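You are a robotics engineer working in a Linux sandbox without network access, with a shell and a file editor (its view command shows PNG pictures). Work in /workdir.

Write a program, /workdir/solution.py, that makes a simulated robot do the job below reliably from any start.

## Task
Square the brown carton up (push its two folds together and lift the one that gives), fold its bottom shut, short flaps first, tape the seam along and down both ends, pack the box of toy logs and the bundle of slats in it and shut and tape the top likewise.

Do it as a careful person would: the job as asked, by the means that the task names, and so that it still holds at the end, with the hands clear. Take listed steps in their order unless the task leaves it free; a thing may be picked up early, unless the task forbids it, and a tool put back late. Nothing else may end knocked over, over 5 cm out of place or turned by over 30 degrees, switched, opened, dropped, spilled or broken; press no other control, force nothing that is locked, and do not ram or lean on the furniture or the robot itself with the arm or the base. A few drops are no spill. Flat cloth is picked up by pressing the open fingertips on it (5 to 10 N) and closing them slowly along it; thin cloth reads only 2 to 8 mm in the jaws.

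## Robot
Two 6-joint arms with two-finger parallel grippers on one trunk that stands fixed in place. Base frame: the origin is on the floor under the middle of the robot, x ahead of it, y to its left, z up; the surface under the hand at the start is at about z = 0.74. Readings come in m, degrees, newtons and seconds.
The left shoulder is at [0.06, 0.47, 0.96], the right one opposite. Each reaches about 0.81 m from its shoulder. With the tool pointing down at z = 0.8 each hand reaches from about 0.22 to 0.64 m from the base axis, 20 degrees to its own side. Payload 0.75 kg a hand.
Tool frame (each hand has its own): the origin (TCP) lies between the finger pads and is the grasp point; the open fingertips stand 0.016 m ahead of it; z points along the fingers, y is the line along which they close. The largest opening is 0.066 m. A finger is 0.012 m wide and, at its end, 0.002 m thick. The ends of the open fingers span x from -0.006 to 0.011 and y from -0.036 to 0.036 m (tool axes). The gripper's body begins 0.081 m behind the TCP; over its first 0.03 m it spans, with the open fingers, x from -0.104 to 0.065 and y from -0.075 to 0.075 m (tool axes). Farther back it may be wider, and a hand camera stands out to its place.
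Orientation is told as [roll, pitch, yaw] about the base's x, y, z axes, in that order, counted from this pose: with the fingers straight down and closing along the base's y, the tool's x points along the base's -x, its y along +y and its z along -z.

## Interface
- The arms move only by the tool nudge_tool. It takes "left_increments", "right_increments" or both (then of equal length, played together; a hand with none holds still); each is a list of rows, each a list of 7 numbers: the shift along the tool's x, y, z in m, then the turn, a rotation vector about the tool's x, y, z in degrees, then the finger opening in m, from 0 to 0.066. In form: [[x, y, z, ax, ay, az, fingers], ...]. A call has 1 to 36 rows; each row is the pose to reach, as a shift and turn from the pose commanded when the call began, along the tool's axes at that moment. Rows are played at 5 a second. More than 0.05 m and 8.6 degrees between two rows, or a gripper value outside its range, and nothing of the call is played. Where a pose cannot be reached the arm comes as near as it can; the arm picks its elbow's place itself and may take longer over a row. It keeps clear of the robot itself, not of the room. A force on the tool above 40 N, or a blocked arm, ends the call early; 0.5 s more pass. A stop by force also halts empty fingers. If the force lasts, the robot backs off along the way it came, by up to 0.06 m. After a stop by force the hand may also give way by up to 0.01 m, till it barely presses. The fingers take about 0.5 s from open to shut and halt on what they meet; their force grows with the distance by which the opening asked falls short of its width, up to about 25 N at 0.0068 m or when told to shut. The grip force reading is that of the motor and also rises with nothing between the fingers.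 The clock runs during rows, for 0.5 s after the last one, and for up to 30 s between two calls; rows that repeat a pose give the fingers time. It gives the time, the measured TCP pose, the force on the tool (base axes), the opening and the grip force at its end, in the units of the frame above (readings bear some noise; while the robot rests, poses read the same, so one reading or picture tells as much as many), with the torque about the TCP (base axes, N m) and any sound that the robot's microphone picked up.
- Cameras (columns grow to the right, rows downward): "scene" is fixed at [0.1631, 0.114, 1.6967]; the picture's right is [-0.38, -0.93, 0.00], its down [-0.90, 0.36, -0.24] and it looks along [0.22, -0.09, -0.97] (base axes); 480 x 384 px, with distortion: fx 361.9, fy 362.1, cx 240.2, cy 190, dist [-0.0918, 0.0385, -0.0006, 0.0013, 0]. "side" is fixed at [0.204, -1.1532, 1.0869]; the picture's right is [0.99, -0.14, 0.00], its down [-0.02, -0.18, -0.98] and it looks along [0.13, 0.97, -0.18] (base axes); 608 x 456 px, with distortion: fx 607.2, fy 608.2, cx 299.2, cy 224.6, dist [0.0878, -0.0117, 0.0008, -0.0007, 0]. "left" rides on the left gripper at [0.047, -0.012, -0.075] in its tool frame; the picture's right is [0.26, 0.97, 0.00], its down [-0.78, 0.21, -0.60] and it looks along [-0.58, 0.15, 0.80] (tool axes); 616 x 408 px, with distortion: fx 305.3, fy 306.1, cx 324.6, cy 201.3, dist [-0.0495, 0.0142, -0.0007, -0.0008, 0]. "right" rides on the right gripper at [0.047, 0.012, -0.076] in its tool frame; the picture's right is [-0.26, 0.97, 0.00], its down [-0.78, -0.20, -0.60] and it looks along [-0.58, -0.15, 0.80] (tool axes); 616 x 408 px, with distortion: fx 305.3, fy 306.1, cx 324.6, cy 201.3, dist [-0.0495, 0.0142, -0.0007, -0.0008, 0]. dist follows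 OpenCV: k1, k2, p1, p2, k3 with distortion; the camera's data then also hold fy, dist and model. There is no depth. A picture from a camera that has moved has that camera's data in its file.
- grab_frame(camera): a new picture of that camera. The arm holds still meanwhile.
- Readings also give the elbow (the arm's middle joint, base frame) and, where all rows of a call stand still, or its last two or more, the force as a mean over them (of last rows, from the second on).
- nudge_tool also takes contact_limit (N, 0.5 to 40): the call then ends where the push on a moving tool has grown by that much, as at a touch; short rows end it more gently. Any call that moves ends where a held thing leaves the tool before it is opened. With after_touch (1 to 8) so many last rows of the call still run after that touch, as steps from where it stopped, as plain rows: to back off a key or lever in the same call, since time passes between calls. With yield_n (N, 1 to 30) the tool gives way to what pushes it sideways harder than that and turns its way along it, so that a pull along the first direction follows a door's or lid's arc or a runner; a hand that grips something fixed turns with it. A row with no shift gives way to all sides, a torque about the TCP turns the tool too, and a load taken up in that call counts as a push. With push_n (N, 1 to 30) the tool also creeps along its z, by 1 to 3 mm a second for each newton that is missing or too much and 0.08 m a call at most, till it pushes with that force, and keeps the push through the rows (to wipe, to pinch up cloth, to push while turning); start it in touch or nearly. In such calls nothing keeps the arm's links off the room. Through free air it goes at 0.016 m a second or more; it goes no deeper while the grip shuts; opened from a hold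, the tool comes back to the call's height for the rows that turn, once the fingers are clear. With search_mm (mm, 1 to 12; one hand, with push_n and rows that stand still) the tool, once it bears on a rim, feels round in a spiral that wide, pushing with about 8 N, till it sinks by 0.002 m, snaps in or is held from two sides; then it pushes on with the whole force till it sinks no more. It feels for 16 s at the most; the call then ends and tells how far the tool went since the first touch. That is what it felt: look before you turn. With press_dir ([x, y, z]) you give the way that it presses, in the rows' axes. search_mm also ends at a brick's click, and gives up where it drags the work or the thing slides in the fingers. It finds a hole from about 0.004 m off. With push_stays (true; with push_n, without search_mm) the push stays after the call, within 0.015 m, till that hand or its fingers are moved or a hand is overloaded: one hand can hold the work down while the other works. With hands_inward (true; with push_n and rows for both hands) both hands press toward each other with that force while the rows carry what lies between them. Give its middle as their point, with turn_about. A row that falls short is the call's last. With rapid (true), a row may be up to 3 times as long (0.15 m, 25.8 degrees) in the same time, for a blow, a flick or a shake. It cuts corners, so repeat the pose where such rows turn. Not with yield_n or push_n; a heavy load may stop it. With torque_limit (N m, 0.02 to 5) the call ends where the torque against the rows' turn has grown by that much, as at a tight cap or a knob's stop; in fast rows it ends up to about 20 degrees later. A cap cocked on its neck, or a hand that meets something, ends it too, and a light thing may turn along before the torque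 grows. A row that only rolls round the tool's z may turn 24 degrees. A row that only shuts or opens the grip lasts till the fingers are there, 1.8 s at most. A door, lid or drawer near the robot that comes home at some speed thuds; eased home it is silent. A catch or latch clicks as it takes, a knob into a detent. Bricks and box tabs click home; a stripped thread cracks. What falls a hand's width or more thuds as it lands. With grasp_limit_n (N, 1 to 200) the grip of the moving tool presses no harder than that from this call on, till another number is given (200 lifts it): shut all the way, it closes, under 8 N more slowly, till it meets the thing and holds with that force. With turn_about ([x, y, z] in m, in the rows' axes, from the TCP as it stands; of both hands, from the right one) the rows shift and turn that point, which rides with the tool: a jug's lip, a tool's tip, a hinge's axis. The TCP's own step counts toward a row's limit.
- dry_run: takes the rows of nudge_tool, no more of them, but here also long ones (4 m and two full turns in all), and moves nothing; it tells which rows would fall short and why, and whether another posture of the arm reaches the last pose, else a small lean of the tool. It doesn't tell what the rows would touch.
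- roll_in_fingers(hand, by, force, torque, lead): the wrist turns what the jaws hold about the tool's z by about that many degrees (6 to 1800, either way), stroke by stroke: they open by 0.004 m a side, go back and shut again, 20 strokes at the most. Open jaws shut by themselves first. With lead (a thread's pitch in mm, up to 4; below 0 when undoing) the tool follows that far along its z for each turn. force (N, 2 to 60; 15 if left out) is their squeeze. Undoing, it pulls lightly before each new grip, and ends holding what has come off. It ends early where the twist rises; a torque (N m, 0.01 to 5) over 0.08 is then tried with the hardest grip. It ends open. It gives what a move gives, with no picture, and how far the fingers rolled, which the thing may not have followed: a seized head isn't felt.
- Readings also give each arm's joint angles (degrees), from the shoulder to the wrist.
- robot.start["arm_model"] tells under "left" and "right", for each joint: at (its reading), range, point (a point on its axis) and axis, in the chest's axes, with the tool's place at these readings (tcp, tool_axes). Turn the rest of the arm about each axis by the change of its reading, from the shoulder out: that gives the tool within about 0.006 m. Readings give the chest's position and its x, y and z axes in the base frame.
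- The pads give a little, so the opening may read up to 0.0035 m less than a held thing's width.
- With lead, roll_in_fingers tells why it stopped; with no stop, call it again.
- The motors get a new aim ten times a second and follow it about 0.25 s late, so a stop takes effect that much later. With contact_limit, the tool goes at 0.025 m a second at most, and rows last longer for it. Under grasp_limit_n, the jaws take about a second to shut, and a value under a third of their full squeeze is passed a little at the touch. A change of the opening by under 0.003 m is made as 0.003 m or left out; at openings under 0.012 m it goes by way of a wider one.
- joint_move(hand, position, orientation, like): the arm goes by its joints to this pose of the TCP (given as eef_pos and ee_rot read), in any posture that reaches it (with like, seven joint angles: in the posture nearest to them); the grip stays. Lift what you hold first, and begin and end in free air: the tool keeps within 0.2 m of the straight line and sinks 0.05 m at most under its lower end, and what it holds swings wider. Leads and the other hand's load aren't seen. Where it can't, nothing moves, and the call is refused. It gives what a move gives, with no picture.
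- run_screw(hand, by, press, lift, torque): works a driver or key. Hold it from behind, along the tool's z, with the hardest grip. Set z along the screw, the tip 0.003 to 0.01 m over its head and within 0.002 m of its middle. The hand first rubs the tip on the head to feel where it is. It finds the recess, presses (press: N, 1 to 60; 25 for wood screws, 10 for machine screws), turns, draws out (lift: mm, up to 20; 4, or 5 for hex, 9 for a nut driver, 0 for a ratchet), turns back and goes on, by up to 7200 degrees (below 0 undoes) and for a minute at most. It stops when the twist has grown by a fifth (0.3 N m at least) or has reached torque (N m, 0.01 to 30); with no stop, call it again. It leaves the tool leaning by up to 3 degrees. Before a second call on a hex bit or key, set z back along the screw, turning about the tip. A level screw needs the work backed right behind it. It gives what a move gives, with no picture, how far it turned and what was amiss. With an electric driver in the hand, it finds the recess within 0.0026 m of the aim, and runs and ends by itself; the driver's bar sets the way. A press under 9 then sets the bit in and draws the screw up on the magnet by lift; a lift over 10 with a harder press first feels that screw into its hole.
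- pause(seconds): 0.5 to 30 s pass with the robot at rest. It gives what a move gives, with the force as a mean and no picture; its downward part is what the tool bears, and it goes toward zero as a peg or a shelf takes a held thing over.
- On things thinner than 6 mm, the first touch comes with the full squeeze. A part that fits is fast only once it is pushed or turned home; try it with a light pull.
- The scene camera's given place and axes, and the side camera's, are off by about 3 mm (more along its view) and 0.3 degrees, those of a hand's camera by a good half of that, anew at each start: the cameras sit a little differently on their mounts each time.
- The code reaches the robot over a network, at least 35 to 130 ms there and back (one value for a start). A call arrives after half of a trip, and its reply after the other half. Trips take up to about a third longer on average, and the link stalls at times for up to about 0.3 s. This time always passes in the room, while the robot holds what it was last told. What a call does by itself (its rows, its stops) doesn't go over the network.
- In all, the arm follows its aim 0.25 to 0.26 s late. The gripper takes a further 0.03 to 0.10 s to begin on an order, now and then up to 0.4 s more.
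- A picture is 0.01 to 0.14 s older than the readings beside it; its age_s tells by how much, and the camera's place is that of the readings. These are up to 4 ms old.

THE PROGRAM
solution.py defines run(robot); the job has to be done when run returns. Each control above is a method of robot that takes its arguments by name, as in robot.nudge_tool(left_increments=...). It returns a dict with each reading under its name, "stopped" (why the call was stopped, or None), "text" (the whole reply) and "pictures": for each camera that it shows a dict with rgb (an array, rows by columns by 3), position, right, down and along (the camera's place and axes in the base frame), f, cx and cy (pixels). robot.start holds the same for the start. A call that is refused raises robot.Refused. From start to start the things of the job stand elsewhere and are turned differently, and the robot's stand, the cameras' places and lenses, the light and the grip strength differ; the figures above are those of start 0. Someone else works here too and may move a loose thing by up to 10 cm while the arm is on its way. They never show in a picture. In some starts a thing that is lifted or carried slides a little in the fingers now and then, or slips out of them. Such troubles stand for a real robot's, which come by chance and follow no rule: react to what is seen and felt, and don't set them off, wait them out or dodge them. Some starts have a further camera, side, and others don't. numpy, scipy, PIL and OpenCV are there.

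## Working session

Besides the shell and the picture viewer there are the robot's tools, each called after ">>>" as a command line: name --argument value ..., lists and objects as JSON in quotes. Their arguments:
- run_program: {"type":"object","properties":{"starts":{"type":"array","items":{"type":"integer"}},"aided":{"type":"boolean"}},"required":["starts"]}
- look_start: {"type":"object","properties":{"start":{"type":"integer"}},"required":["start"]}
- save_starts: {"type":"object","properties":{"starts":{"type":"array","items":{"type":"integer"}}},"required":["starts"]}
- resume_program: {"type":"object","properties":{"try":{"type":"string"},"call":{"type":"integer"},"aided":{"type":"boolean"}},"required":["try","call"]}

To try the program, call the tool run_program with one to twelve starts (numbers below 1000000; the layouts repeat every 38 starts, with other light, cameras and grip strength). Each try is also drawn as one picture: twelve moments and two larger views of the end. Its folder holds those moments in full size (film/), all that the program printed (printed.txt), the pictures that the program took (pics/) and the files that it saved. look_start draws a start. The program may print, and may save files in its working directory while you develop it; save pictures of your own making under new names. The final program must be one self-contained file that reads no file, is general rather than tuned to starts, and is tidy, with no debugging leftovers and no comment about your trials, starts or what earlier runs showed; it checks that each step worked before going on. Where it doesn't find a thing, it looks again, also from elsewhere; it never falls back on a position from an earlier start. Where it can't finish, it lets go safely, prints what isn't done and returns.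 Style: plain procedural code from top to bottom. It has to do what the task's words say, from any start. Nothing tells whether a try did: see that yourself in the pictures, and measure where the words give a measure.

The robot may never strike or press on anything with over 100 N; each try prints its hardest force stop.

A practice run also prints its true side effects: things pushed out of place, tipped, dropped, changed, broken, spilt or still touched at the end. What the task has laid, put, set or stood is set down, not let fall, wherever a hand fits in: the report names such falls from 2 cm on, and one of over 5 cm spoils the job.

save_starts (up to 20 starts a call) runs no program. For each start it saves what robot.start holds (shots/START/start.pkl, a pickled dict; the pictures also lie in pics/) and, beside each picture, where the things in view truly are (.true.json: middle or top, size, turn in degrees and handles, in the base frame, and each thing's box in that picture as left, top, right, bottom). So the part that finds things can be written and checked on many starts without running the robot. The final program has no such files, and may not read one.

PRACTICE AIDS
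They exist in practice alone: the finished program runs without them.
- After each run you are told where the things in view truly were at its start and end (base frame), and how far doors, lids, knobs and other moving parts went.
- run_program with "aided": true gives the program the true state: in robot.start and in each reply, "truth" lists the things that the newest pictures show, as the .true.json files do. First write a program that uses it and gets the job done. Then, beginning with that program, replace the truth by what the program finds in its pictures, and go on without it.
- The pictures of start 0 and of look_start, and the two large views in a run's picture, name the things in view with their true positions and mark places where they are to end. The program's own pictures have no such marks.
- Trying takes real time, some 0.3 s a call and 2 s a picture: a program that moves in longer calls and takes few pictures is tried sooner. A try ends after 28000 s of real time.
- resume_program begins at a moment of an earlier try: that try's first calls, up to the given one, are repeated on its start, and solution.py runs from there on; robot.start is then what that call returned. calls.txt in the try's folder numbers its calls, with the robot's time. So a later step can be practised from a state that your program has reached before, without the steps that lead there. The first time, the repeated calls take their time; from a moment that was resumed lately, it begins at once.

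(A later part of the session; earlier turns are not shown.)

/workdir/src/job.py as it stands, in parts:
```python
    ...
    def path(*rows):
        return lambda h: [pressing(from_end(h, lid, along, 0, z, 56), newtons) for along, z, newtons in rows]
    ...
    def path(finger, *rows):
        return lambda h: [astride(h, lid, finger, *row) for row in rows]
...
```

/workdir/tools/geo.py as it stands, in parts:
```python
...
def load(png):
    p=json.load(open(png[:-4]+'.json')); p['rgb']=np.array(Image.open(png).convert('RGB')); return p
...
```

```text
truly, at the end (base frame, m): brown carton middle [0.404, -0.101, 0.787], turned -42.0 degrees; box of toy logs middle [0.37, -0.167, 0.768], turned -42.0 degrees; brown carton inside top [0.356, -0.155, 0.748], turned -42.0 degrees; bundle of slats middle [0.371, -0.164, 0.804], turned -42.0 degrees; brown carton right top flap middle [0.408, -0.199, 0.829], turned to 89.9 degrees (shut 90.0, open 0.0); red tape gun middle [0.464, -0.412, 0.769], turned -2.0 degrees; brown carton right wall middle [0.434, -0.224, 0.787], turned to 92.4 degrees (shut 90.0, open 0.0); brown carton back top flap middle [0.328, -0.178, 0.833], turned to 89.9 degrees (shut 90.0, open 0.0); brown carton front top flap middle [0.38, -0.128, 0.833], turned to 90.2 degrees (shut 90.0, open 0.0); brown carton back wall middle [0.304, -0.204, 0.787], turned to 87.6 degrees (shut 90.0, open 0.0)
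truly, parts that move: packing scale tare button slides from 0 (shut) to 2 (open) mm: -0 at the start, -0 to -0 on the way, -0 at the end; brown carton back wall turns from 90 (shut) to 0 (open) degrees: 178 at the start, 45 to 178 on the way, 87.6 at the end; brown carton back bottom flap turns from 90 (shut) to 0 (open) degrees: 0 at the start, 0 to 90.3 on the way, 90 at the end; brown carton back top flap turns from 90 (shut) to 0 (open) degrees: 0 at the start, -40.3 to 90.4 on the way, 89.9 at the end; brown carton front bottom flap turns from 90 (shut) to 0 (open) degrees: 0 at the start, 0 to 90.4 on the way, 90 at the end; brown carton left wall turns from 90 (shut) to 0 (open) degrees: 2 at the start, 2 to 135.1 on the way, 92.4 at the end; brown carton front top flap turns from 90 (shut) to 0 (open) degrees: 0 at the start, -40 to 90.3 on the way, 90.2 at the end; brown carton left bottom flap turns from 90 (shut) to 0 (open) degrees: 0 at the start, 0 to 125.4 on the way, 89.7 at the end
Trouble with the tape gun: stopped in row 10 (right hand): the held thing left the tool; the commanded pose is now the measured one
Trouble: the roller finds no hold on the flaps
The carton is packed, shut and taped.

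start 65: the program ran to its end; ended at 811 s after 411 calls; force stops 0; side effects: none; picture: runs/105_start65/film.png
truly, at the start (base frame, m): brown carton middle [0.371, -0.078, 0.742], turned -92.0 degrees; box of toy logs middle [0.414, 0.138, 0.761], turned -17.0 degrees; brown carton inside top [0.331, -0.077, 0.813], turned -92.0 degrees; bundle of slats middle [0.581, 0.147, 0.755], turned -163.0 degrees; brown carton back bottom flap middle [0.284, -0.215, 0.751], turned to 0.0 degrees (shut 90.0, open 0.0); brown carton back wall middle [0.366, -0.218, 0.751], turned to 178.0 degrees (shut 90.0, open 0.0); brown carton right bottom flap middle [0.287, -0.25, 0.744], turned to -0.0 degrees (shut 90.0, open 0.0); brown carton front bottom flap middle [0.289, -0.075, 0.742], turned to 0.0 degrees (shut 90.0, open 0.0); brown carton right wall middle [0.364, -0.253, 0.744], turned to 2.0 degrees (shut 90.0, open 0.0); brown carton left bottom flap middle [0.295, -0.04, 0.748], turned to 0.0 degrees (shut 90.0, open 0.0); brown carton left wall middle [0.372, -0.043, 0.748], turned to 2.0 degrees (shut 90.0, open 0.0); brown carton back top flap middle [0.447, -0.221, 0.751], turned to 0.0 degrees (shut 90.0, open 0.0); brown carton right top flap middle [0.442, -0.256, 0.744], turned to -0.0 degrees (shut 90.0, open 0.0); brown carton front top flap middle [0.452, -0.081, 0.742], turned to 0.0 degrees (shut 90.0, open 0.0); brown carton left top flap middle [0.449, -0.046, 0.748], turned to 0.0 degrees (shut 90.0, open 0.0); red tape gun middle [0.438, -0.444, 0.769], turned 13.0 degrees
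truly, at the end (base frame, m): brown carton middle [0.418, -0.101, 0.787], turned -48.0 degrees; box of toy logs middle [0.381, -0.168, 0.768], turned -49.0 degrees; brown carton inside top [0.365, -0.149, 0.748], turned -48.0 degrees; bundle of slats middle [0.377, -0.168, 0.804], turned 132.0 degrees; brown carton right top flap middle [0.413, -0.203, 0.829], turned to 89.8 degrees (shut 90.0, open 0.0); red tape gun middle [0.428, -0.439, 0.769], turned 13.0 degrees; brown carton right wall middle [0.437, -0.23, 0.787], turned to 88.5 degrees (shut 90.0, open 0.0); brown carton back top flap middle [0.34, -0.175, 0.833], turned to 89.9 degrees (shut 90.0, open 0.0); brown carton front top flap middle [0.392, -0.124, 0.833], turned to 90.2 degrees (shut 90.0, open 0.0); brown carton back wall middle [0.313, -0.199, 0.787], turned to 91.5 degrees (shut 90.0, open 0.0)
truly, parts that move: brown carton back bottom flap turns from 90 (shut) to 0 (open) degrees: 0 at the start, 0 to 90.3 on the way, 90 at the end; brown carton back wall turns from 90 (shut) to 0 (open) degrees: 178 at the start, 45 to 178 on the way, 91.5 at the end; brown carton right bottom flap turns from 90 (shut) to 0 (open) degrees: -0 at the start, -0 to 115 on the way, 89.7 at the end; brown carton front bottom flap turns from 90 (shut) to 0 (open) degrees: 0 at the start, 0 to 90.4 on the way, 90 at the end; brown carton right wall turns from 90 (shut) to 0 (open) degrees: 2 at the start, 2 to 135.1 on the way, 88.5 at the end; brown carton left bottom flap turns from 90 (shut) to 0 (open) degrees: 0 at the start, 0 to 125.2 on the way, 89.7 at the end; brown carton left wall turns from 90 (shut) to 0 (open) degrees: 2 at the start, 2 to 135.1 on the way, 88.5 at the end; brown carton back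 top flap turns from 90 (shut) to 0 (open) degrees: 0 at the start, -38.5 to 90.4 on the way, 89.9 at the end
The carton is packed, shut and taped.

start 66: the program ran to its end; ended at 950 s after 492 calls; force stops 0; side effects: none; picture: runs/105_start66/film.png
truly, at the start (base frame, m): brown carton middle [0.379, -0.078, 0.742], turned -91.0 degrees; box of toy logs middle [0.391, 0.114, 0.761], turned 5.0 degrees; brown carton inside top [0.339, -0.077, 0.813], turned -91.0 degrees; bundle of slats middle [0.544, 0.119, 0.755], turned -123.0 degrees; packing scale tare button middle [0.285, 0.741, 0.899], slid to -0.0 (shut 0.0, open 0.002); packing scale middle [0.23, 0.827, 0.889], turned 0.0 degrees; brown carton front bottom flap middle [0.297, -0.076, 0.742], turned to 0.0 degrees (shut 90.0, open 0.0); brown carton left bottom flap middle [0.302, -0.041, 0.748], turned to 0.0 degrees (shut 90.0, open 0.0); brown carton left wall middle [0.379, -0.042, 0.748], turned to 2.0 degrees (shut 90.0, open 0.0); brown carton back bottom flap middle [0.295, -0.216, 0.751], turned to 0.0 degrees (shut 90.0, open 0.0); brown carton back wall middle [0.376, -0.217, 0.751], turned to 178.0 degrees (shut 90.0, open 0.0); brown carton left top flap middle [0.457, -0.044, 0.748], turned to 0.0 degrees (shut 90.0, open 0.0); brown carton right bottom flap middle [0.298, -0.251, 0.744], turned to -0.0 degrees (shut 90.0, open 0.0); brown carton front top flap middle [0.46, -0.079, 0.742], turned to 0.0 degrees (shut 90.0, open 0.0); brown carton right wall middle [0.375, -0.253, 0.744], turned to 2.0 degrees (shut 90.0, open 0.0); brown carton back top flap middle [0.457, -0.219, 0.751], turned to 0.0 degrees (shut 90.0, open 0.0)
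truly, at the end (base frame, m): brown carton middle [0.411, -0.104, 0.787], turned -47.0 degrees; box of toy logs middle [0.37, -0.17, 0.768], turned 134.0 degrees; brown carton inside top [0.358, -0.153, 0.748], turned -47.0 degrees; bundle of slats middle [0.369, -0.168, 0.804], turned -47.0 degrees; brown carton right top flap middle [0.407, -0.205, 0.829], turned to 89.8 degrees (shut 90.0, open 0.0); red tape gun middle [0.516, -0.435, 0.769], turned 9.0 degrees; brown carton right wall middle [0.431, -0.231, 0.787], turned to 90.0 degrees (shut 90.0, open 0.0); brown carton back top flap middle [0.332, -0.177, 0.833], turned to 89.9 degrees (shut 90.0, open 0.0); brown carton front top flap middle [0.385, -0.128, 0.833], turned to 90.2 degrees (shut 90.0, open 0.0); brown carton back wall middle [0.306, -0.202, 0.787], turned to 90.0 degrees (shut 90.0, open 0.0)
truly, parts that move: packing scale tare button slides from 0 (shut) to 2 (open) mm: -0 at the start, -0 to -0 on the way, -0 at the end; brown carton front bottom flap turns from 90 (shut) to 0 (open) degrees: 0 at the start, 0 to 90.4 on the way, 90 at the end; brown carton left bottom flap turns from 90 (shut) to 0 (open) degrees: 0 at the start, 0 to 125.6 on the way, 89.7 at the end; brown carton left wall turns from 90 (shut) to 0 (open) degrees: 2 at the start, 2 to 135 on the way, 90 at the end; brown carton back bottom flap turns from 90 (shut) to 0 (open) degrees: 0 at the start, 0 to 90.3 on the way, 90 at the end; brown carton back wall turns from 90 (shut) to 0 (open) degrees: 178 at the start, 45 to 178 on the way, 90 at the end; brown carton left top flap turns from 90 (shut) to 0 (open) degrees: 0 at the start, 0 to 96.7 on the way, 89.8 at the end; brown carton right bottom flap turns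 from 90 (shut) to 0 (open) degrees: -0 at the start, -0 to 120 on the way, 89.7 at the end
Trouble: the tape gun has slid in the fingers
The carton is packed, shut and taped.
```

```bash
cd /workdir; cp solution.py solution_105.py; ls runs/105_start53 runs/105_start53/film; ls runs/105_start53/pics | tail -n 14; cat runs/105_start53/pics/$(ls runs/105_start53/pics | grep json | tail -n 1); sed -n 100,106p runs/105_start53/calls.txt | cut -c1-200
```

```text
runs/105_start53:
calls.txt
film
film.png
pics
printed.txt
solution.py

runs/105_start53/film:
00_0s.png
01_44s.png
02_85s.png
03_134s.png
04_199s.png
05_291s.png
06_420s.png
07_478s.png
08_538s.png
09_599s.png
10_694s.png
11_767s.png
438_left.json
438_left.png
439_right.json
439_right.png
442_left.json
442_left.png
446_right.json
446_right.png
450_scene.json
450_scene.png
451_left.json
451_left.png
452_right.json
452_right.png
{"position": [0.4612, -0.4566, 1.2151], "right": [-0.998, -0.0224, 0.059], "down": [0.0282, 0.6789, 0.7337], "along": [-0.0565, 0.7339, -0.6769], "f": 305.3, "cx": 324.6, "cy": 201.3, "fy": 306.1, "dist": [-0.0495, 0.0142, -0.0007, -0.0008, 0], "model": "radial", "age_s": 0.046}100 180.3 s nudge_tool
101 181.9 s nudge_tool
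102 185.4 s nudge_tool
103 187.0 s nudge_tool
104 193.6 s nudge_tool
105 196.2 s nudge_tool
106 198.8 s nudge_tool
```

```bash
cd /workdir; cat > tools/ends.py <<'E'
# ends.py RUN first count : close-ups of the tape's ends in a tidy run
import glob,sys,json,cv2,os,numpy as np
ims=[]
for d in sorted(glob.glob(f'runs/{sys.argv[1]}_*'),key=lambda d:int(d.split('start')[1]))[int(sys.argv[2]):][:int(sys.argv[3])]:
    P=[]
    for f in sorted(glob.glob(d+'/pics/*.json'),key=lambda f:int(os.path.basename(f).split('_')[0])):
        j=json.load(open(f)); n,c=os.path.basename(f)[:-5].split('_'); P.append((int(n),c,np.array(j['position']),f[:-5]+'.png'))
    pairs=[(a,b) for a,b in zip(P,P[1:]) if a[1]=='left' and b[1]=='right' and 3<b[0]-a[0]<9 and a[2][2]<1.08 and b[2][2]<1.08]
    hi=[p for p in pairs if p[1][2][2]>0.97][-1:]; lo=[p for p in pairs if p[1][2][2]<=0.97][-1:]
    row=[]
    for tag,pp in (('bottom',hi),('top',lo)):
        for p in (pp[0] if pp else (None,None)):
            if p is None: row.append(np.zeros((212,320,3),np.uint8)); continue
            im=cv2.imread(p[3])[0:318,70:550]; im=(255*(cv2.resize(im,(320,212),interpolation=cv2.INTER_AREA)/255)**0.75).astype(np.uint8); cv2.putText(im,f"{d.split('start')[1]} {tag} {p[1]}",(3,14),0,0.5,(0,255,0)); row.append(im)
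    ims.append(np.hstack(row))
cv2.imwrite(sys.argv[4],np.vstack(ims))
E
python3 tools/ends.py 105 0 6 v/a.png; python3 tools/ends.py 105 6 6 v/b.png
```

```text
(no output)
```

View /workdir/v/a.png

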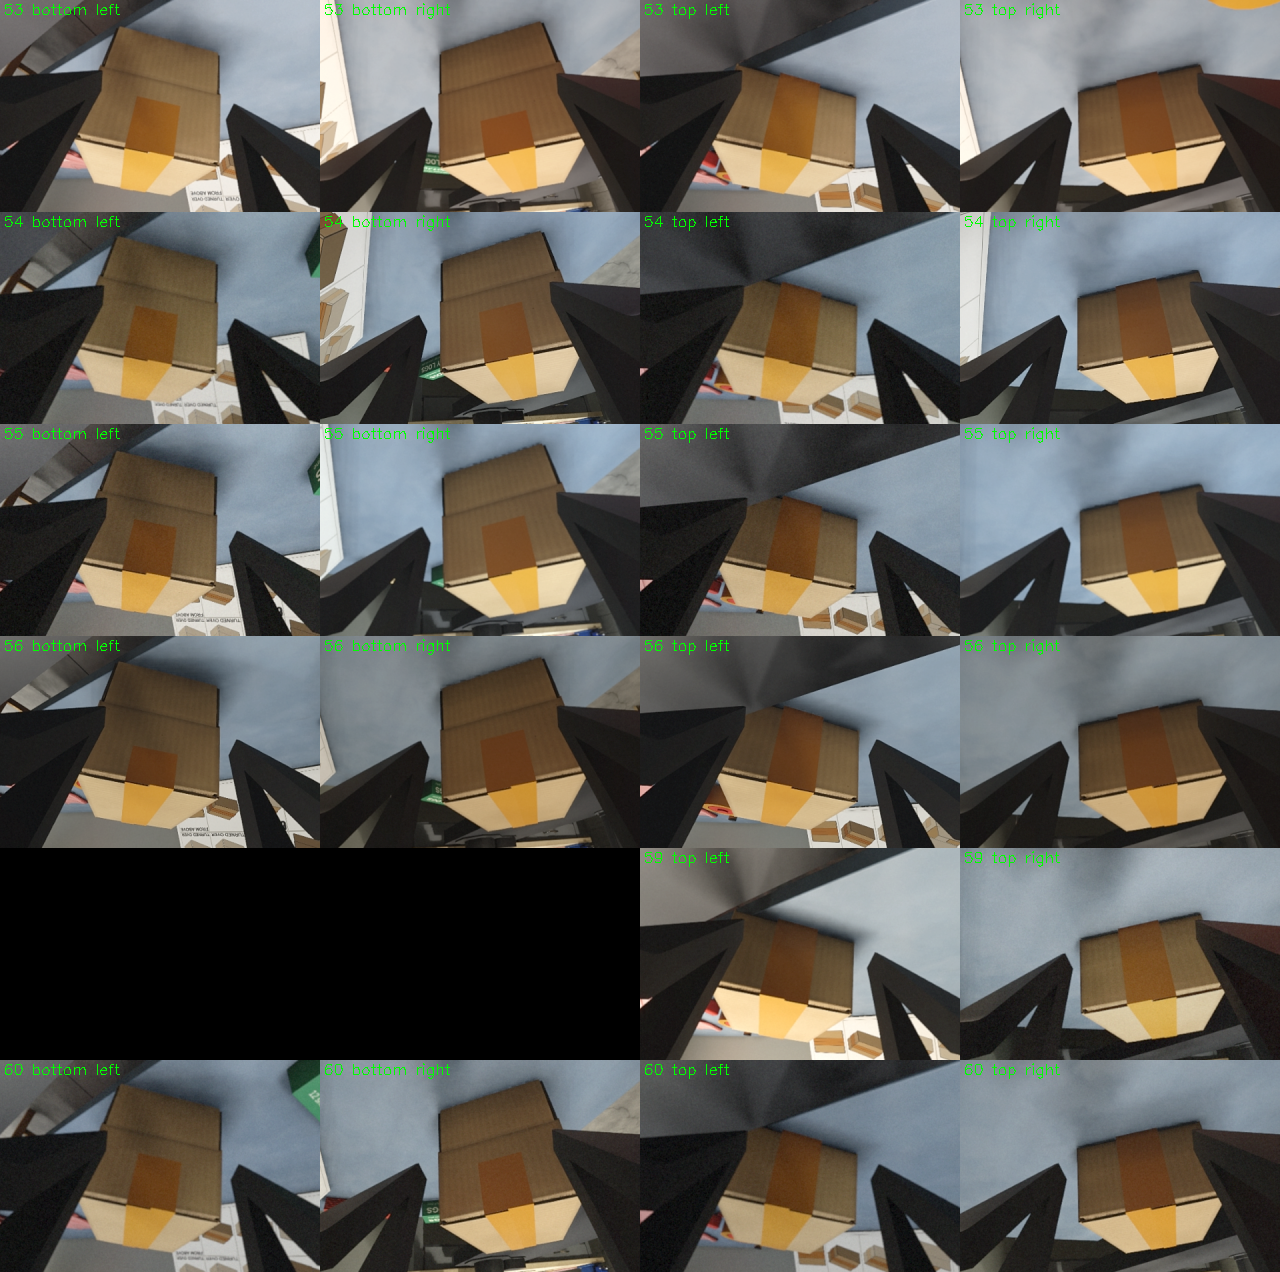

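View /workdir/v/b.png

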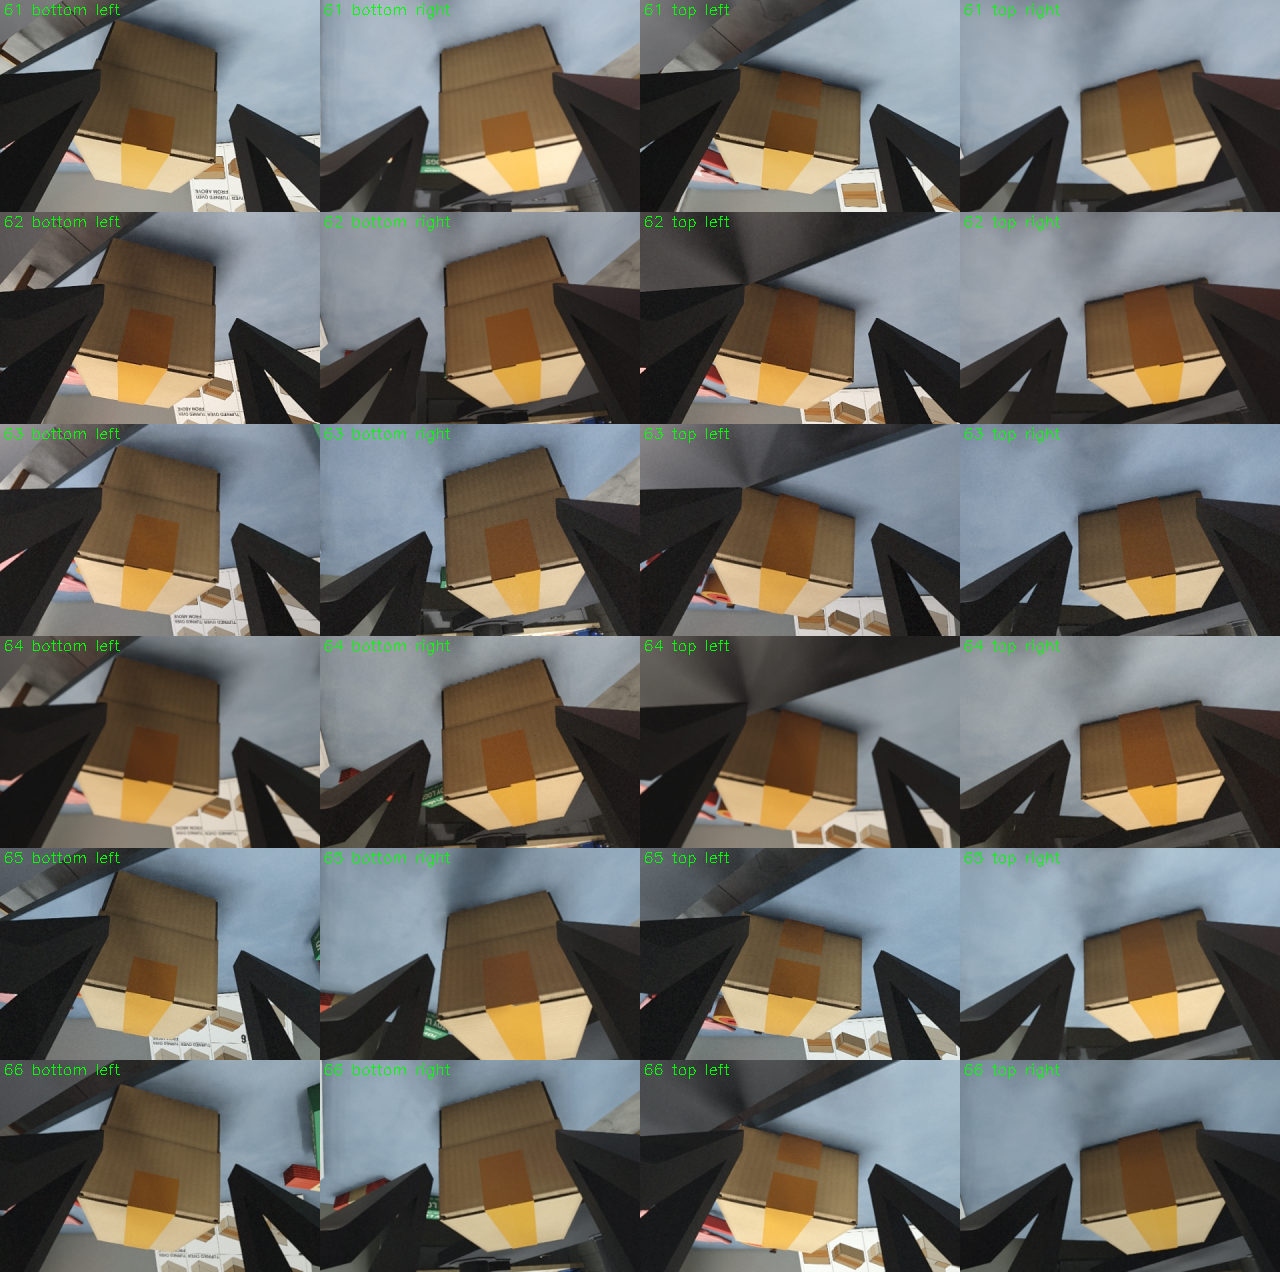

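```bash
cd /workdir && cmp solution.py solution_105.py && echo same && wc -l solution.py && sed -n 1,420p solution.py
```

```text
same
1498 solution.py
"""Squares a flat carton up, shuts and tapes its bottom, packs the toy logs and the slats, and shuts and tapes its top.

Poses are (position, axes) in the base frame, in m. Places on the carton are in mm, angles in degrees, forces in N.
"""
from collections import namedtuple
from itertools import product

import cv2
import numpy as np
from scipy.optimize import minimize
from scipy.spatial.transform import Rotation as Rot

# ---- The arms ----

HANDS = ("left", "right")
CAMERAS = ("scene", *HANDS)
SIDE = {"left": -1, "right": 1}
X, Y, UP = np.eye(3)
TOOL_DOWN = np.diag([-1.0, 1.0, -1.0])
TOOL_IN_WRIST = np.array([[0.0, 0.0, 1.0], [0.0, 1.0, 0.0], [-1.0, 0.0, 0.0]])
UPPER_ARM, UPPER_BEND, FOREARM, HAND = 0.3059, 11.23, 0.3, 0.1997
JOINT_LOW = np.array([-175, -104, 13, -173, -103, -173])
JOINT_HIGH = np.array([175, 69, 176, 173, 124, 173])
NEUTRAL = (10.0, -5.0, 95.0, 0.0, 80.0, 0.0)
OPEN = 0.066
FINGER_POINTS = np.array([(0.0025 + x * (0.0055 + 0.38 * up), y * (0.035 + 0.2 * up), 0.016 - up)
                          for up in np.linspace(0, 0.068, 12) for x in (-1, 1) for y in (-1, -0.7, 0.7, 1)])
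BODY_POINTS = np.array([(x, y, z) for xs, ys, zs in (((0.064,), (-0.03, 0, 0.03), (-0.06,)),
                                                     ((-0.03, 0.03), (-0.075, -0.025, 0.025, 0.075), (-0.081, -0.14)),
                                                     ((-0.104, -0.07, 0.065), (-0.025, 0.025), (-0.078, -0.115)),
                                                     ((-0.035, 0.035), (-0.035, 0.035), (-0.2,)))
                        for x in xs for y in ys for z in zs])
HAND_POINTS = np.vstack([FINGER_POINTS, BODY_POINTS])
# For each joint: its play from friction, and how it gives under the arm's weight, the tape gun's weight and a push.
SLACK = np.array([0.17, 0.3, 0.48, 0.15, 0.27, 0.2])
SAG = np.array([[0, 0, 0], [1.055, 0.754, 0.181], [0, 0.401, 0.035], [0, 0, 0.545], [0, 0, 0.29], [0, 0, 0]])
LOAD_SAG = np.array([0, 1.15, 0.5, 3.5, 2.3, 3.0])
SOFTNESS = np.array([0.26, 0.3, 0.18, 0.7, 0.2, 3.0])
DECK = (np.array([0, 0, 0.655]), np.eye(3), np.array([0.384, 1.3, 0.4]))
# All that has been read, seen and commanded so far.
S = {}


class Unfinished(Exception):
    """A step can't go on as planned."""


def unit(v):
    return np.asarray(v, float) / np.linalg.norm(v)


def turn(axis, degrees):
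    return cv2.Rodrigues(unit(axis) * np.radians(degrees))[0]


def level(heading):
    return np.array([np.cos(np.radians(heading)), np.sin(np.radians(heading)), 0.0])


def heading_of(v):
    return float(np.degrees(np.arctan2(v[1], v[0])))


def wrap(angle, period=360):
    return (angle + period / 2) % period - period / 2


def aim(heading, dip, roll=0.0):
    """Tool axes with the fingers pointing along heading, dip degrees below the horizon."""
    return turn(UP, heading) @ turn(Y, dip - 90) @ TOOL_DOWN @ turn(UP, roll)


def shoulder(h):
    return np.array([0.06, -0.47 * SIDE[h], 0.96])


def links(h, q):
    """The axes of the six joints, the directions of upper arm, forearm and hand, and the tool's axes."""
    s = SIDE[h]
    waist = turn(UP, s * q[0])
    fore = waist @ turn(Y, q[1] + q[2] - 90) @ turn(X, s * q[3])
    hand = fore @ turn(Y, q[4]) @ turn(X, s * q[5])
    joints = np.array([s * UP, waist[:, 1], waist[:, 1], s * fore[:, 0], fore[:, 1], s * hand[:, 0]])
    return joints, np.array([waist @ turn(Y, q[1] + UPPER_BEND) @ UP, fore[:, 0], hand[:, 0]]), hand @ TOOL_IN_WRIST


def forward(h, q):
    _, limbs, axes = links(h, q)
    return shoulder(h) + np.array([UPPER_ARM, FOREARM, HAND]) @ limbs, axes


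def sag(h, q):
    """By how many degrees each joint gives under the weight of the arm and of what the hand carries."""
    joints, limbs, axes = links(h, q)
    levers = SAG @ limbs
    if S["load"][h] is not None:
        from_wrist = HAND * limbs[2] + axes @ S["load"][h]
        from_elbow = from_wrist + FOREARM * limbs[1]
        from_shoulder = from_elbow + UPPER_ARM * limbs[0]
        levers += LOAD_SAG[:, None] * np.array([from_shoulder] * 2 + [from_elbow] + [from_wrist] * 3)
    return np.sum(joints * np.cross(UP, levers), axis=1)


def strain(h, q, push):
    """By how many degrees each joint has to be led on for the tool to push with the given force."""
    joints, limbs, _ = links(h, q)
    levers = np.cumsum((np.array([[UPPER_ARM], [FOREARM], [HAND]]) * limbs)[::-1], axis=0)[[2, 2, 1, 0, 0, 0]]
    return SOFTNESS * np.sum(joints * np.cross(levers, push), axis=1)


def inverse(h, p, axes, near):
    """Joint angles for a tool pose, nearest to the given ones; None if the arm is too short."""
    s = SIDE[h]
    w = p - HAND * axes[:, 2] - shoulder(h)
    d = np.linalg.norm(w)
    if d >= UPPER_ARM + FOREARM:
        return None
    lift = np.degrees(np.arcsin(w[2] / d) + np.arccos((UPPER_ARM ** 2 + d * d - FOREARM ** 2) / (2 * UPPER_ARM * d)))
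    bend = np.degrees(np.arccos((UPPER_ARM ** 2 + FOREARM ** 2 - d * d) / (2 * UPPER_ARM * FOREARM)))
    arm = [s * heading_of(w), 90 - lift - UPPER_BEND, 180 - bend + UPPER_BEND]
    m = (turn(UP, s * arm[0]) @ turn(Y, arm[1] + arm[2] - 90)).T @ axes @ TOOL_IN_WRIST.T
    a, b, c = np.degrees([np.arctan2(m[1, 0], -m[2, 0]), np.arccos(np.clip(m[0, 0], -1, 1)), np.arctan2(m[0, 1], m[0, 2])])
    ways = [np.array(arm + [s * a, b, s * c]), np.array(arm + [s * a + 180, -b, s * c + 180])]
    ways = sorted((near + wrap(q - near) for q in ways), key=lambda q: np.abs(q - near).sum())
    return ways[0] if within(h, ways[0]) or abs(near[4]) > 20 else wrap(ways[1])


def note(reply):
    """Keeps a reply's readings, with the tool poses corrected by the joints' offsets."""
    for h in HANDS:
        if h + "_eef_pos" in reply:
            axes = Rot.from_euler("xyz", reply[h + "_ee_rot"], degrees=True).as_matrix() @ TOOL_DOWN
            S["read"][h] = (np.array(reply[h + "_eef_pos"]), axes)
            S["joints"][h] = np.delete(reply[h + "_joint angles"], 2)
            S["at"][h] = true_pose(h, S["read"][h], S["joints"][h], S["offset"][h])
            S["force"][h] = np.array(reply[h + "_ft_force"])
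            S["width"][h] = reply[h + "_gripper_width"]
    S["rips"] += reply.get("heard", "").count("rip")
    S["views"] = None
    return reply


def true_pose(h, read, joints, offset):
    (p0, r0), (p1, r1) = forward(h, joints), forward(h, joints + offset)
    return read[0] + p1 - p0, r1 @ r0.T @ read[1]


def begin(robot):
    S.update(robot=robot, read={}, at={}, joints={}, force={}, width={}, rips=0, things=dict(deck=[DECK]), places={}, cast={},
             packed=[], way_back=None, mount={camera: np.zeros(6) for camera in CAMERAS},
             offset={h: np.zeros(6) for h in HANDS}, lead={h: np.zeros(6) for h in HANDS},
             grip={h: OPEN for h in HANDS}, push={h: np.zeros(3) for h in HANDS}, load={h: None for h in HANDS})
    note(robot.start)
    S["sent"] = dict(S["read"])
    S["goal"] = dict(S["joints"])
    S["cmd"] = dict(S["at"])


def set_offsets(h, offset):
    S["goal"][h] = S["goal"][h] + offset - S["offset"][h]
    S["offset"][h] = np.array(offset, float)
    S["cmd"][h] = forward(h, S["goal"][h])
    S["at"][h] = true_pose(h, S["read"][h], S["joints"][h], S["offset"][h])


def between(a, b, t):
    swing = Rot.from_matrix(a[1].T @ b[1]).as_rotvec()
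    return (a[0] + (b[0] - a[0]) * t, a[1] @ Rot.from_rotvec(swing * t).as_matrix(),
            *(u + (v - u) * t for u, v in zip(a[2:], b[2:])))


def gap(a, b):
    return np.linalg.norm(b[0] - a[0]), np.degrees(Rot.from_matrix(a[1].T @ b[1]).magnitude())


def within(h, q):
    return q is not None and np.all(JOINT_LOW < q - S["offset"][h]) and np.all(q - S["offset"][h] < JOINT_HIGH)


def plan_rows(h, poses):
    """Turns true poses into rows of (joints, lead against the joints' friction, pose to send, opening)."""
    q, lead, rows = S["goal"][h], S["lead"][h], []
    for p, axes, grip, push in poses:
        new = inverse(h, p, axes, q)
        if not within(h, new):
            raise Unfinished(f"the {h} hand can't reach {np.round(p, 3)}")
        give = sag(h, new)
        slack = SLACK + np.eye(6)[1] * 0.6 * abs(give[1])
        lead = np.clip(lead + 8 * (new - q), -slack, slack)
        q = new
        rows.append((q, lead, forward(h, q - S["offset"][h] - give + lead + strain(h, q, push)), grip, push))
    return rows


def play(rows):
    """Plays planned rows and keeps track of where the command lies afterwards."""
    for k in range(0, len(next(iter(rows.values()))), 36):
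        part = {h: r[k:k + 36] for h, r in rows.items()}
        args = {}
        for h, r in part.items():
            p0, r0 = S["sent"][h]
            args[h + "_increments"] = [
                [*map(float, r0.T @ (p - p0)), *map(float, Rot.from_matrix(r0.T @ axes).as_rotvec(degrees=True)),
                 float(np.clip(grip, 0, OPEN))] for _, _, (p, axes), grip, _ in r]
        reply = note(S["robot"].nudge_tool(**args))
        behind = max(gap(S["at"][h], forward(h, r[-1][0]))[0] for h, r in part.items())
        short = [h for h in part if any(key.startswith(h + " hand out of reach") for key in reply)]
        if reply["stopped"] or short and behind > 0.011:
            for h in HANDS if reply["stopped"] else part:
                rest_at(h, S["joints"][h] + S["offset"][h])
            S["grip"].update({h: r[0][3] for h, r in part.items()})
            raise Unfinished(reply["stopped"] or f"the {short[0]} arm falls short")
        for h, r in part.items():
            S["goal"][h], S["lead"][h], S["sent"][h], S["grip"][h], S["push"][h] = r[-1]
            S["cmd"][h] = forward(h, S["goal"][h])
            S["goal"][h] = inverse(h, *S["cmd"][h], S["joints"][h] + S["offset"][h])
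        for h in short:
            rest_at(h, S["joints"][h] + S["offset"][h])


def rest_at(h, q):
    """Notes that the command lies where it holds the arm at these true joint angles."""
    S["goal"][h], S["cmd"][h], S["sent"][h] = q, forward(h, q), forward(h, q - S["offset"][h] - sag(h, q))
    S["lead"][h], S["push"][h] = np.zeros(6), np.zeros(3)


def move(left=None, right=None, step=0.03, swing=7.0):
    """Takes one or both hands along straight lines through (position, axes[, opening[, push]]) poses."""
    paths = {h: [p] if isinstance(p, tuple) else list(p) for h, p in zip(HANDS, (left, right)) if p is not None}
    last = {h: (*S["cmd"][h], S["grip"][h], S["push"][h]) for h in paths}
    poses = {h: [] for h in paths}
    for k in range(max(map(len, paths.values()))):
        goal = {}
        for h, path in paths.items():
            w = path[min(k, len(path) - 1)]
            w = (*w, None, np.zeros(3)) if len(w) == 2 else (*w, np.zeros(3))[:4]
            goal[h] = tuple(old if new is None else np.asarray(new, float) for old, new in zip(last[h], w))
        n = max(int(max(np.divide(gap(last[h], goal[h]), (step, swing)).max(),
                        np.linalg.norm(goal[h][3] - last[h][3]) / 8) - 1e-6) + 1 for h in paths)
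        for h in paths:
            poses[h] += [between(last[h], goal[h], (i + 1) / n) for i in range(n)]
        last = goal
    rows = {h: plan_rows(h, poses[h]) for h in paths}
    for h in rows:
        sent = [S["sent"][h]] + [row[2] for row in rows[h]]
        if step > 0.002 and any(d > 0.048 or a > 8.4 for d, a in map(gap, sent, sent[1:])):
            return move(left, right, 0.7 * step, 0.7 * swing)
    play(rows)


def follow(h, q, poses):
    """The joint angles along a path begun in posture q, or None where a joint leaves its range or has to race."""
    way, last = [q], poses[0]
    for pose in poses[1:]:
        d, a = gap(last, pose)
        n = int(max(d / 0.02, a / 6)) + 1
        for i in range(n):
            way.append(inverse(h, *between(last[:2], pose[:2], (i + 1) / n), way[-1]))
            if not within(h, way[-1]) or np.abs(way[-1] - way[-2]).max() > 45:
                return None
        last = pose
    return np.array(way)


def posture(h, poses, spare=0.5):
    """The joint angles at the first pose from which the arm gets through the others best, or None."""
    q = inverse(h, *poses[0][:2], np.zeros(6))
    options = []
    for start in [] if q is None else (q, wrap(q * [1, 1, 1, 1, -1, 1] + [0, 0, 0, 180, 0, 180])):
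        way = follow(h, start, poses) if within(h, start) else None
        if way is not None:
            room = np.minimum(way - S["offset"][h] - JOINT_LOW, JOINT_HIGH - way + S["offset"][h])
            if room.min() > spare:
                cost = np.abs(start - S["goal"][h]).max() - 8 * min(room[:, 3:].min(), 25) + 60 * (start[4] < 0)
                options.append((cost, start))
    return min(options, key=lambda option: option[0])[1] if options else None


def reaches(h, poses, spare=0.5):
    return posture(h, poses, spare) is not None


def first_reachable(h, paths, spare):
    for path in paths:
        if reaches(h, path, spare):
            return path
    raise Unfinished(f"the {h} hand can't get to its work")


def glide(h, q):
    """Turns all joints evenly to these angles."""
    steps = int(np.abs(q - S["goal"][h]).max() / 6) + 2
    move(**{h: [forward(h, angles) for angles in np.linspace(S["goal"][h], q, steps)[1:]]}, step=0.04, swing=8)


def swing_to(h, q):
    """Takes an arm by its joints to these joint angles; tells whether the robot found a way."""
    p, axes = forward(h, q - S["offset"][h] - sag(h, q))
    try:
        reply = note(S["robot"].joint_move(
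            hand=h, position=p.tolist(), like=np.insert(q, 2, 0).tolist(),
            orientation=Rot.from_matrix(axes @ TOOL_DOWN).as_euler("xyz", degrees=True).tolist()))
    except S["robot"].Refused:
        return False
    if reply["stopped"]:
        for hand in HANDS:
            rest_at(hand, S["joints"][hand] + S["offset"][hand])
        raise Unfinished(reply["stopped"])
    rest_at(h, q)
    return True


def jump(h, *poses):
    """Takes a hand through free air to the first pose, in a posture that suits the ones to follow."""
    q = posture(h, poses)
    if q is None:
        raise Unfinished(f"the {h} hand can't reach {np.round(poses[0][0], 3)} and go on from there")
    way = follow(h, S["goal"][h], [S["cmd"][h], poses[0]])
    if way is not None and np.abs(way[-1] - q).max() < 1 and np.abs(np.diff(way, axis=0)).max() < 20:
        move(**{h: poses[0]}, step=0.04, swing=8)
    elif swing_to(h, q) or swing_to(h, np.array(NEUTRAL)) and swing_to(h, q):
        move(**{h: poses[0]})
    else:
        raise Unfinished(f"the {h} arm finds no way to {np.round(poses[0][0], 3)}")


def lower(h, pose):
    """Lets a hand sink gently to a pose, or to just above what it meets on the last centimetre."""
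    move(**{h: shifted(pose, UP * 0.01)}, step=0.008)
    free = S["force"][h][2]
    for height in (0.008, 0.006, 0.004, 0.002, 0):
        move(**{h: shifted(pose, UP * height)})
        if S["force"][h][2] > free + 9:
            return move(**{h: shifted(pose, UP * (height + 0.0015))})


def hand_points(poses):
    return np.concatenate([pose[0] + HAND_POINTS @ pose[1].T for pose in poses])


def clearance(points, *without):
    """How near the points come to the things that have been seen."""
    return min((np.abs((points - centre) @ axes) - size / 2).max(axis=1).min()
               for name, boxes in S["things"].items() if name not in without for centre, axes, size in boxes)


def at(point, axes, part, *opening):
    """The tool pose that brings a part of the hand, given in the tool's axes, to a point."""
    return (point - axes @ part, axes, *opening)


def where(h, part):
    return S["at"][h][0] + S["at"][h][1] @ part


def shifted(pose, by):
    return (pose[0] + by, *pose[1:])


def pressing(pose, newtons):
    return (*pose[:3], -UP * newtons)


def both(path, **options):
    """Moves both hands along the path that a function gives for each."""
    move(**{h: path(h) for h in HANDS}, **options)


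# ---- The cameras ----

# The leaflet's print serves as the calibration target; its plane is fitted, beginning from a rough guess.
LEAFLET_GUESS = np.array([0.68, -0.08, 0.87])
LEAFLET_AXES = np.array([-Y, unit([0.6, 0, 1]), unit([-1, 0, 0.6])]).T
LEAFLET_VIEWS = ((-25, -25, 148, 76, 83, -26), (50, -30, 150, -100, 30, 15), (39, 7, 150, -18, -52, 71),
                 (46, 11, 61, -8, 82, 15))
LOOKOUTS = ({"left": (np.array([0.36, 0.27, 1.18]), aim(-85, 87), OPEN), "right": (np.array([0.46, -0.39, 1.15]), aim(105, 82), OPEN)},
            {"left": (np.array([0.42, 0.40, 1.12]), aim(-75, 84), OPEN), "right": (np.array([0.38, -0.55, 1.12]), aim(85, 88), OPEN)},
            {"left": (np.array([0.3, 0.14, 1.15]), aim(-25, 85), OPEN), "right": (np.array([0.28, -0.28, 1.18]), aim(10, 88), OPEN)})
# The expected size of each arm's joint offsets and camera error, of the scene camera's error and of the leaflet's shift and tilt.
ERROR_SPREAD = np.array(([1, 0.25, 0.3, 3, 1, 1.7] + [0.0017] * 3 + [0.17] * 3) * 2
                        + [0.003, 0.003, 0.005] + [0.3] * 3 + [0.1, 0.3, 0.3])


def arm_corners(h):
    """Points round the hand and round the forearm."""
    limbs = links(h, S["joints"][h] + S["offset"][h])[1]
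    ends = shoulder(h) + np.cumsum([UPPER_ARM * limbs[0], FOREARM * limbs[1]], axis=0)
    return hand_points([S["at"][h]]), (ends[:, None] + 0.06 * np.vstack([np.eye(3), -np.eye(3)])).reshape(-1, 3)


def look(camera):
    """A new picture, freed of distortion, with the readings that its camera's place depends on."""
    picture = S["robot"].grab_frame(camera=camera)["pictures"][camera]
    lens = np.array([[picture["f"], 0, picture["cx"]], [0, picture["fy"], picture["cy"]], [0, 0, 1]])
    view = dict(camera=camera, lens=lens, rgb=cv2.undistort(picture["rgb"], lens, np.array(picture["dist"], float)),
                told=(np.array(picture["position"]), np.array([picture[k] for k in ("right", "down", "along")]).T),
                arm=(S["read"].get(camera), S["joints"].get(camera)),
                robot=[corners for h in HANDS if h != camera for corners in arm_corners(h)])
    view["place"] = camera_place(view, S["offset"].get(camera), S["mount"][camera])
    return view


def camera_place(view, offset, mount):
    position, axes = view["told"]
    if view["camera"] in HANDS:
        read, joints = view["arm"]
        tool = true_pose(view["camera"], read, joints, offset)
        error = tool[1] @ read[1].T
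        position, axes = tool[0] + error @ (position - read[0]), error @ axes
    return position + axes @ mount[:3], axes @ Rot.from_rotvec(mount[3:], degrees=True).as_matrix()


def project(view, points):
    d = (points - view["place"][0]) @ view["place"][1]
    return d[..., :2] / np.maximum(d[..., 2:], 0.005) * np.diag(view["lens"])[:2] + view["lens"][:2, 2]


def rectify(view, image, points):
    """What a picture shows at a grid of points."""
    return cv2.remap(image, project(view, points).astype(np.float32), None, cv2.INTER_LINEAR)
```

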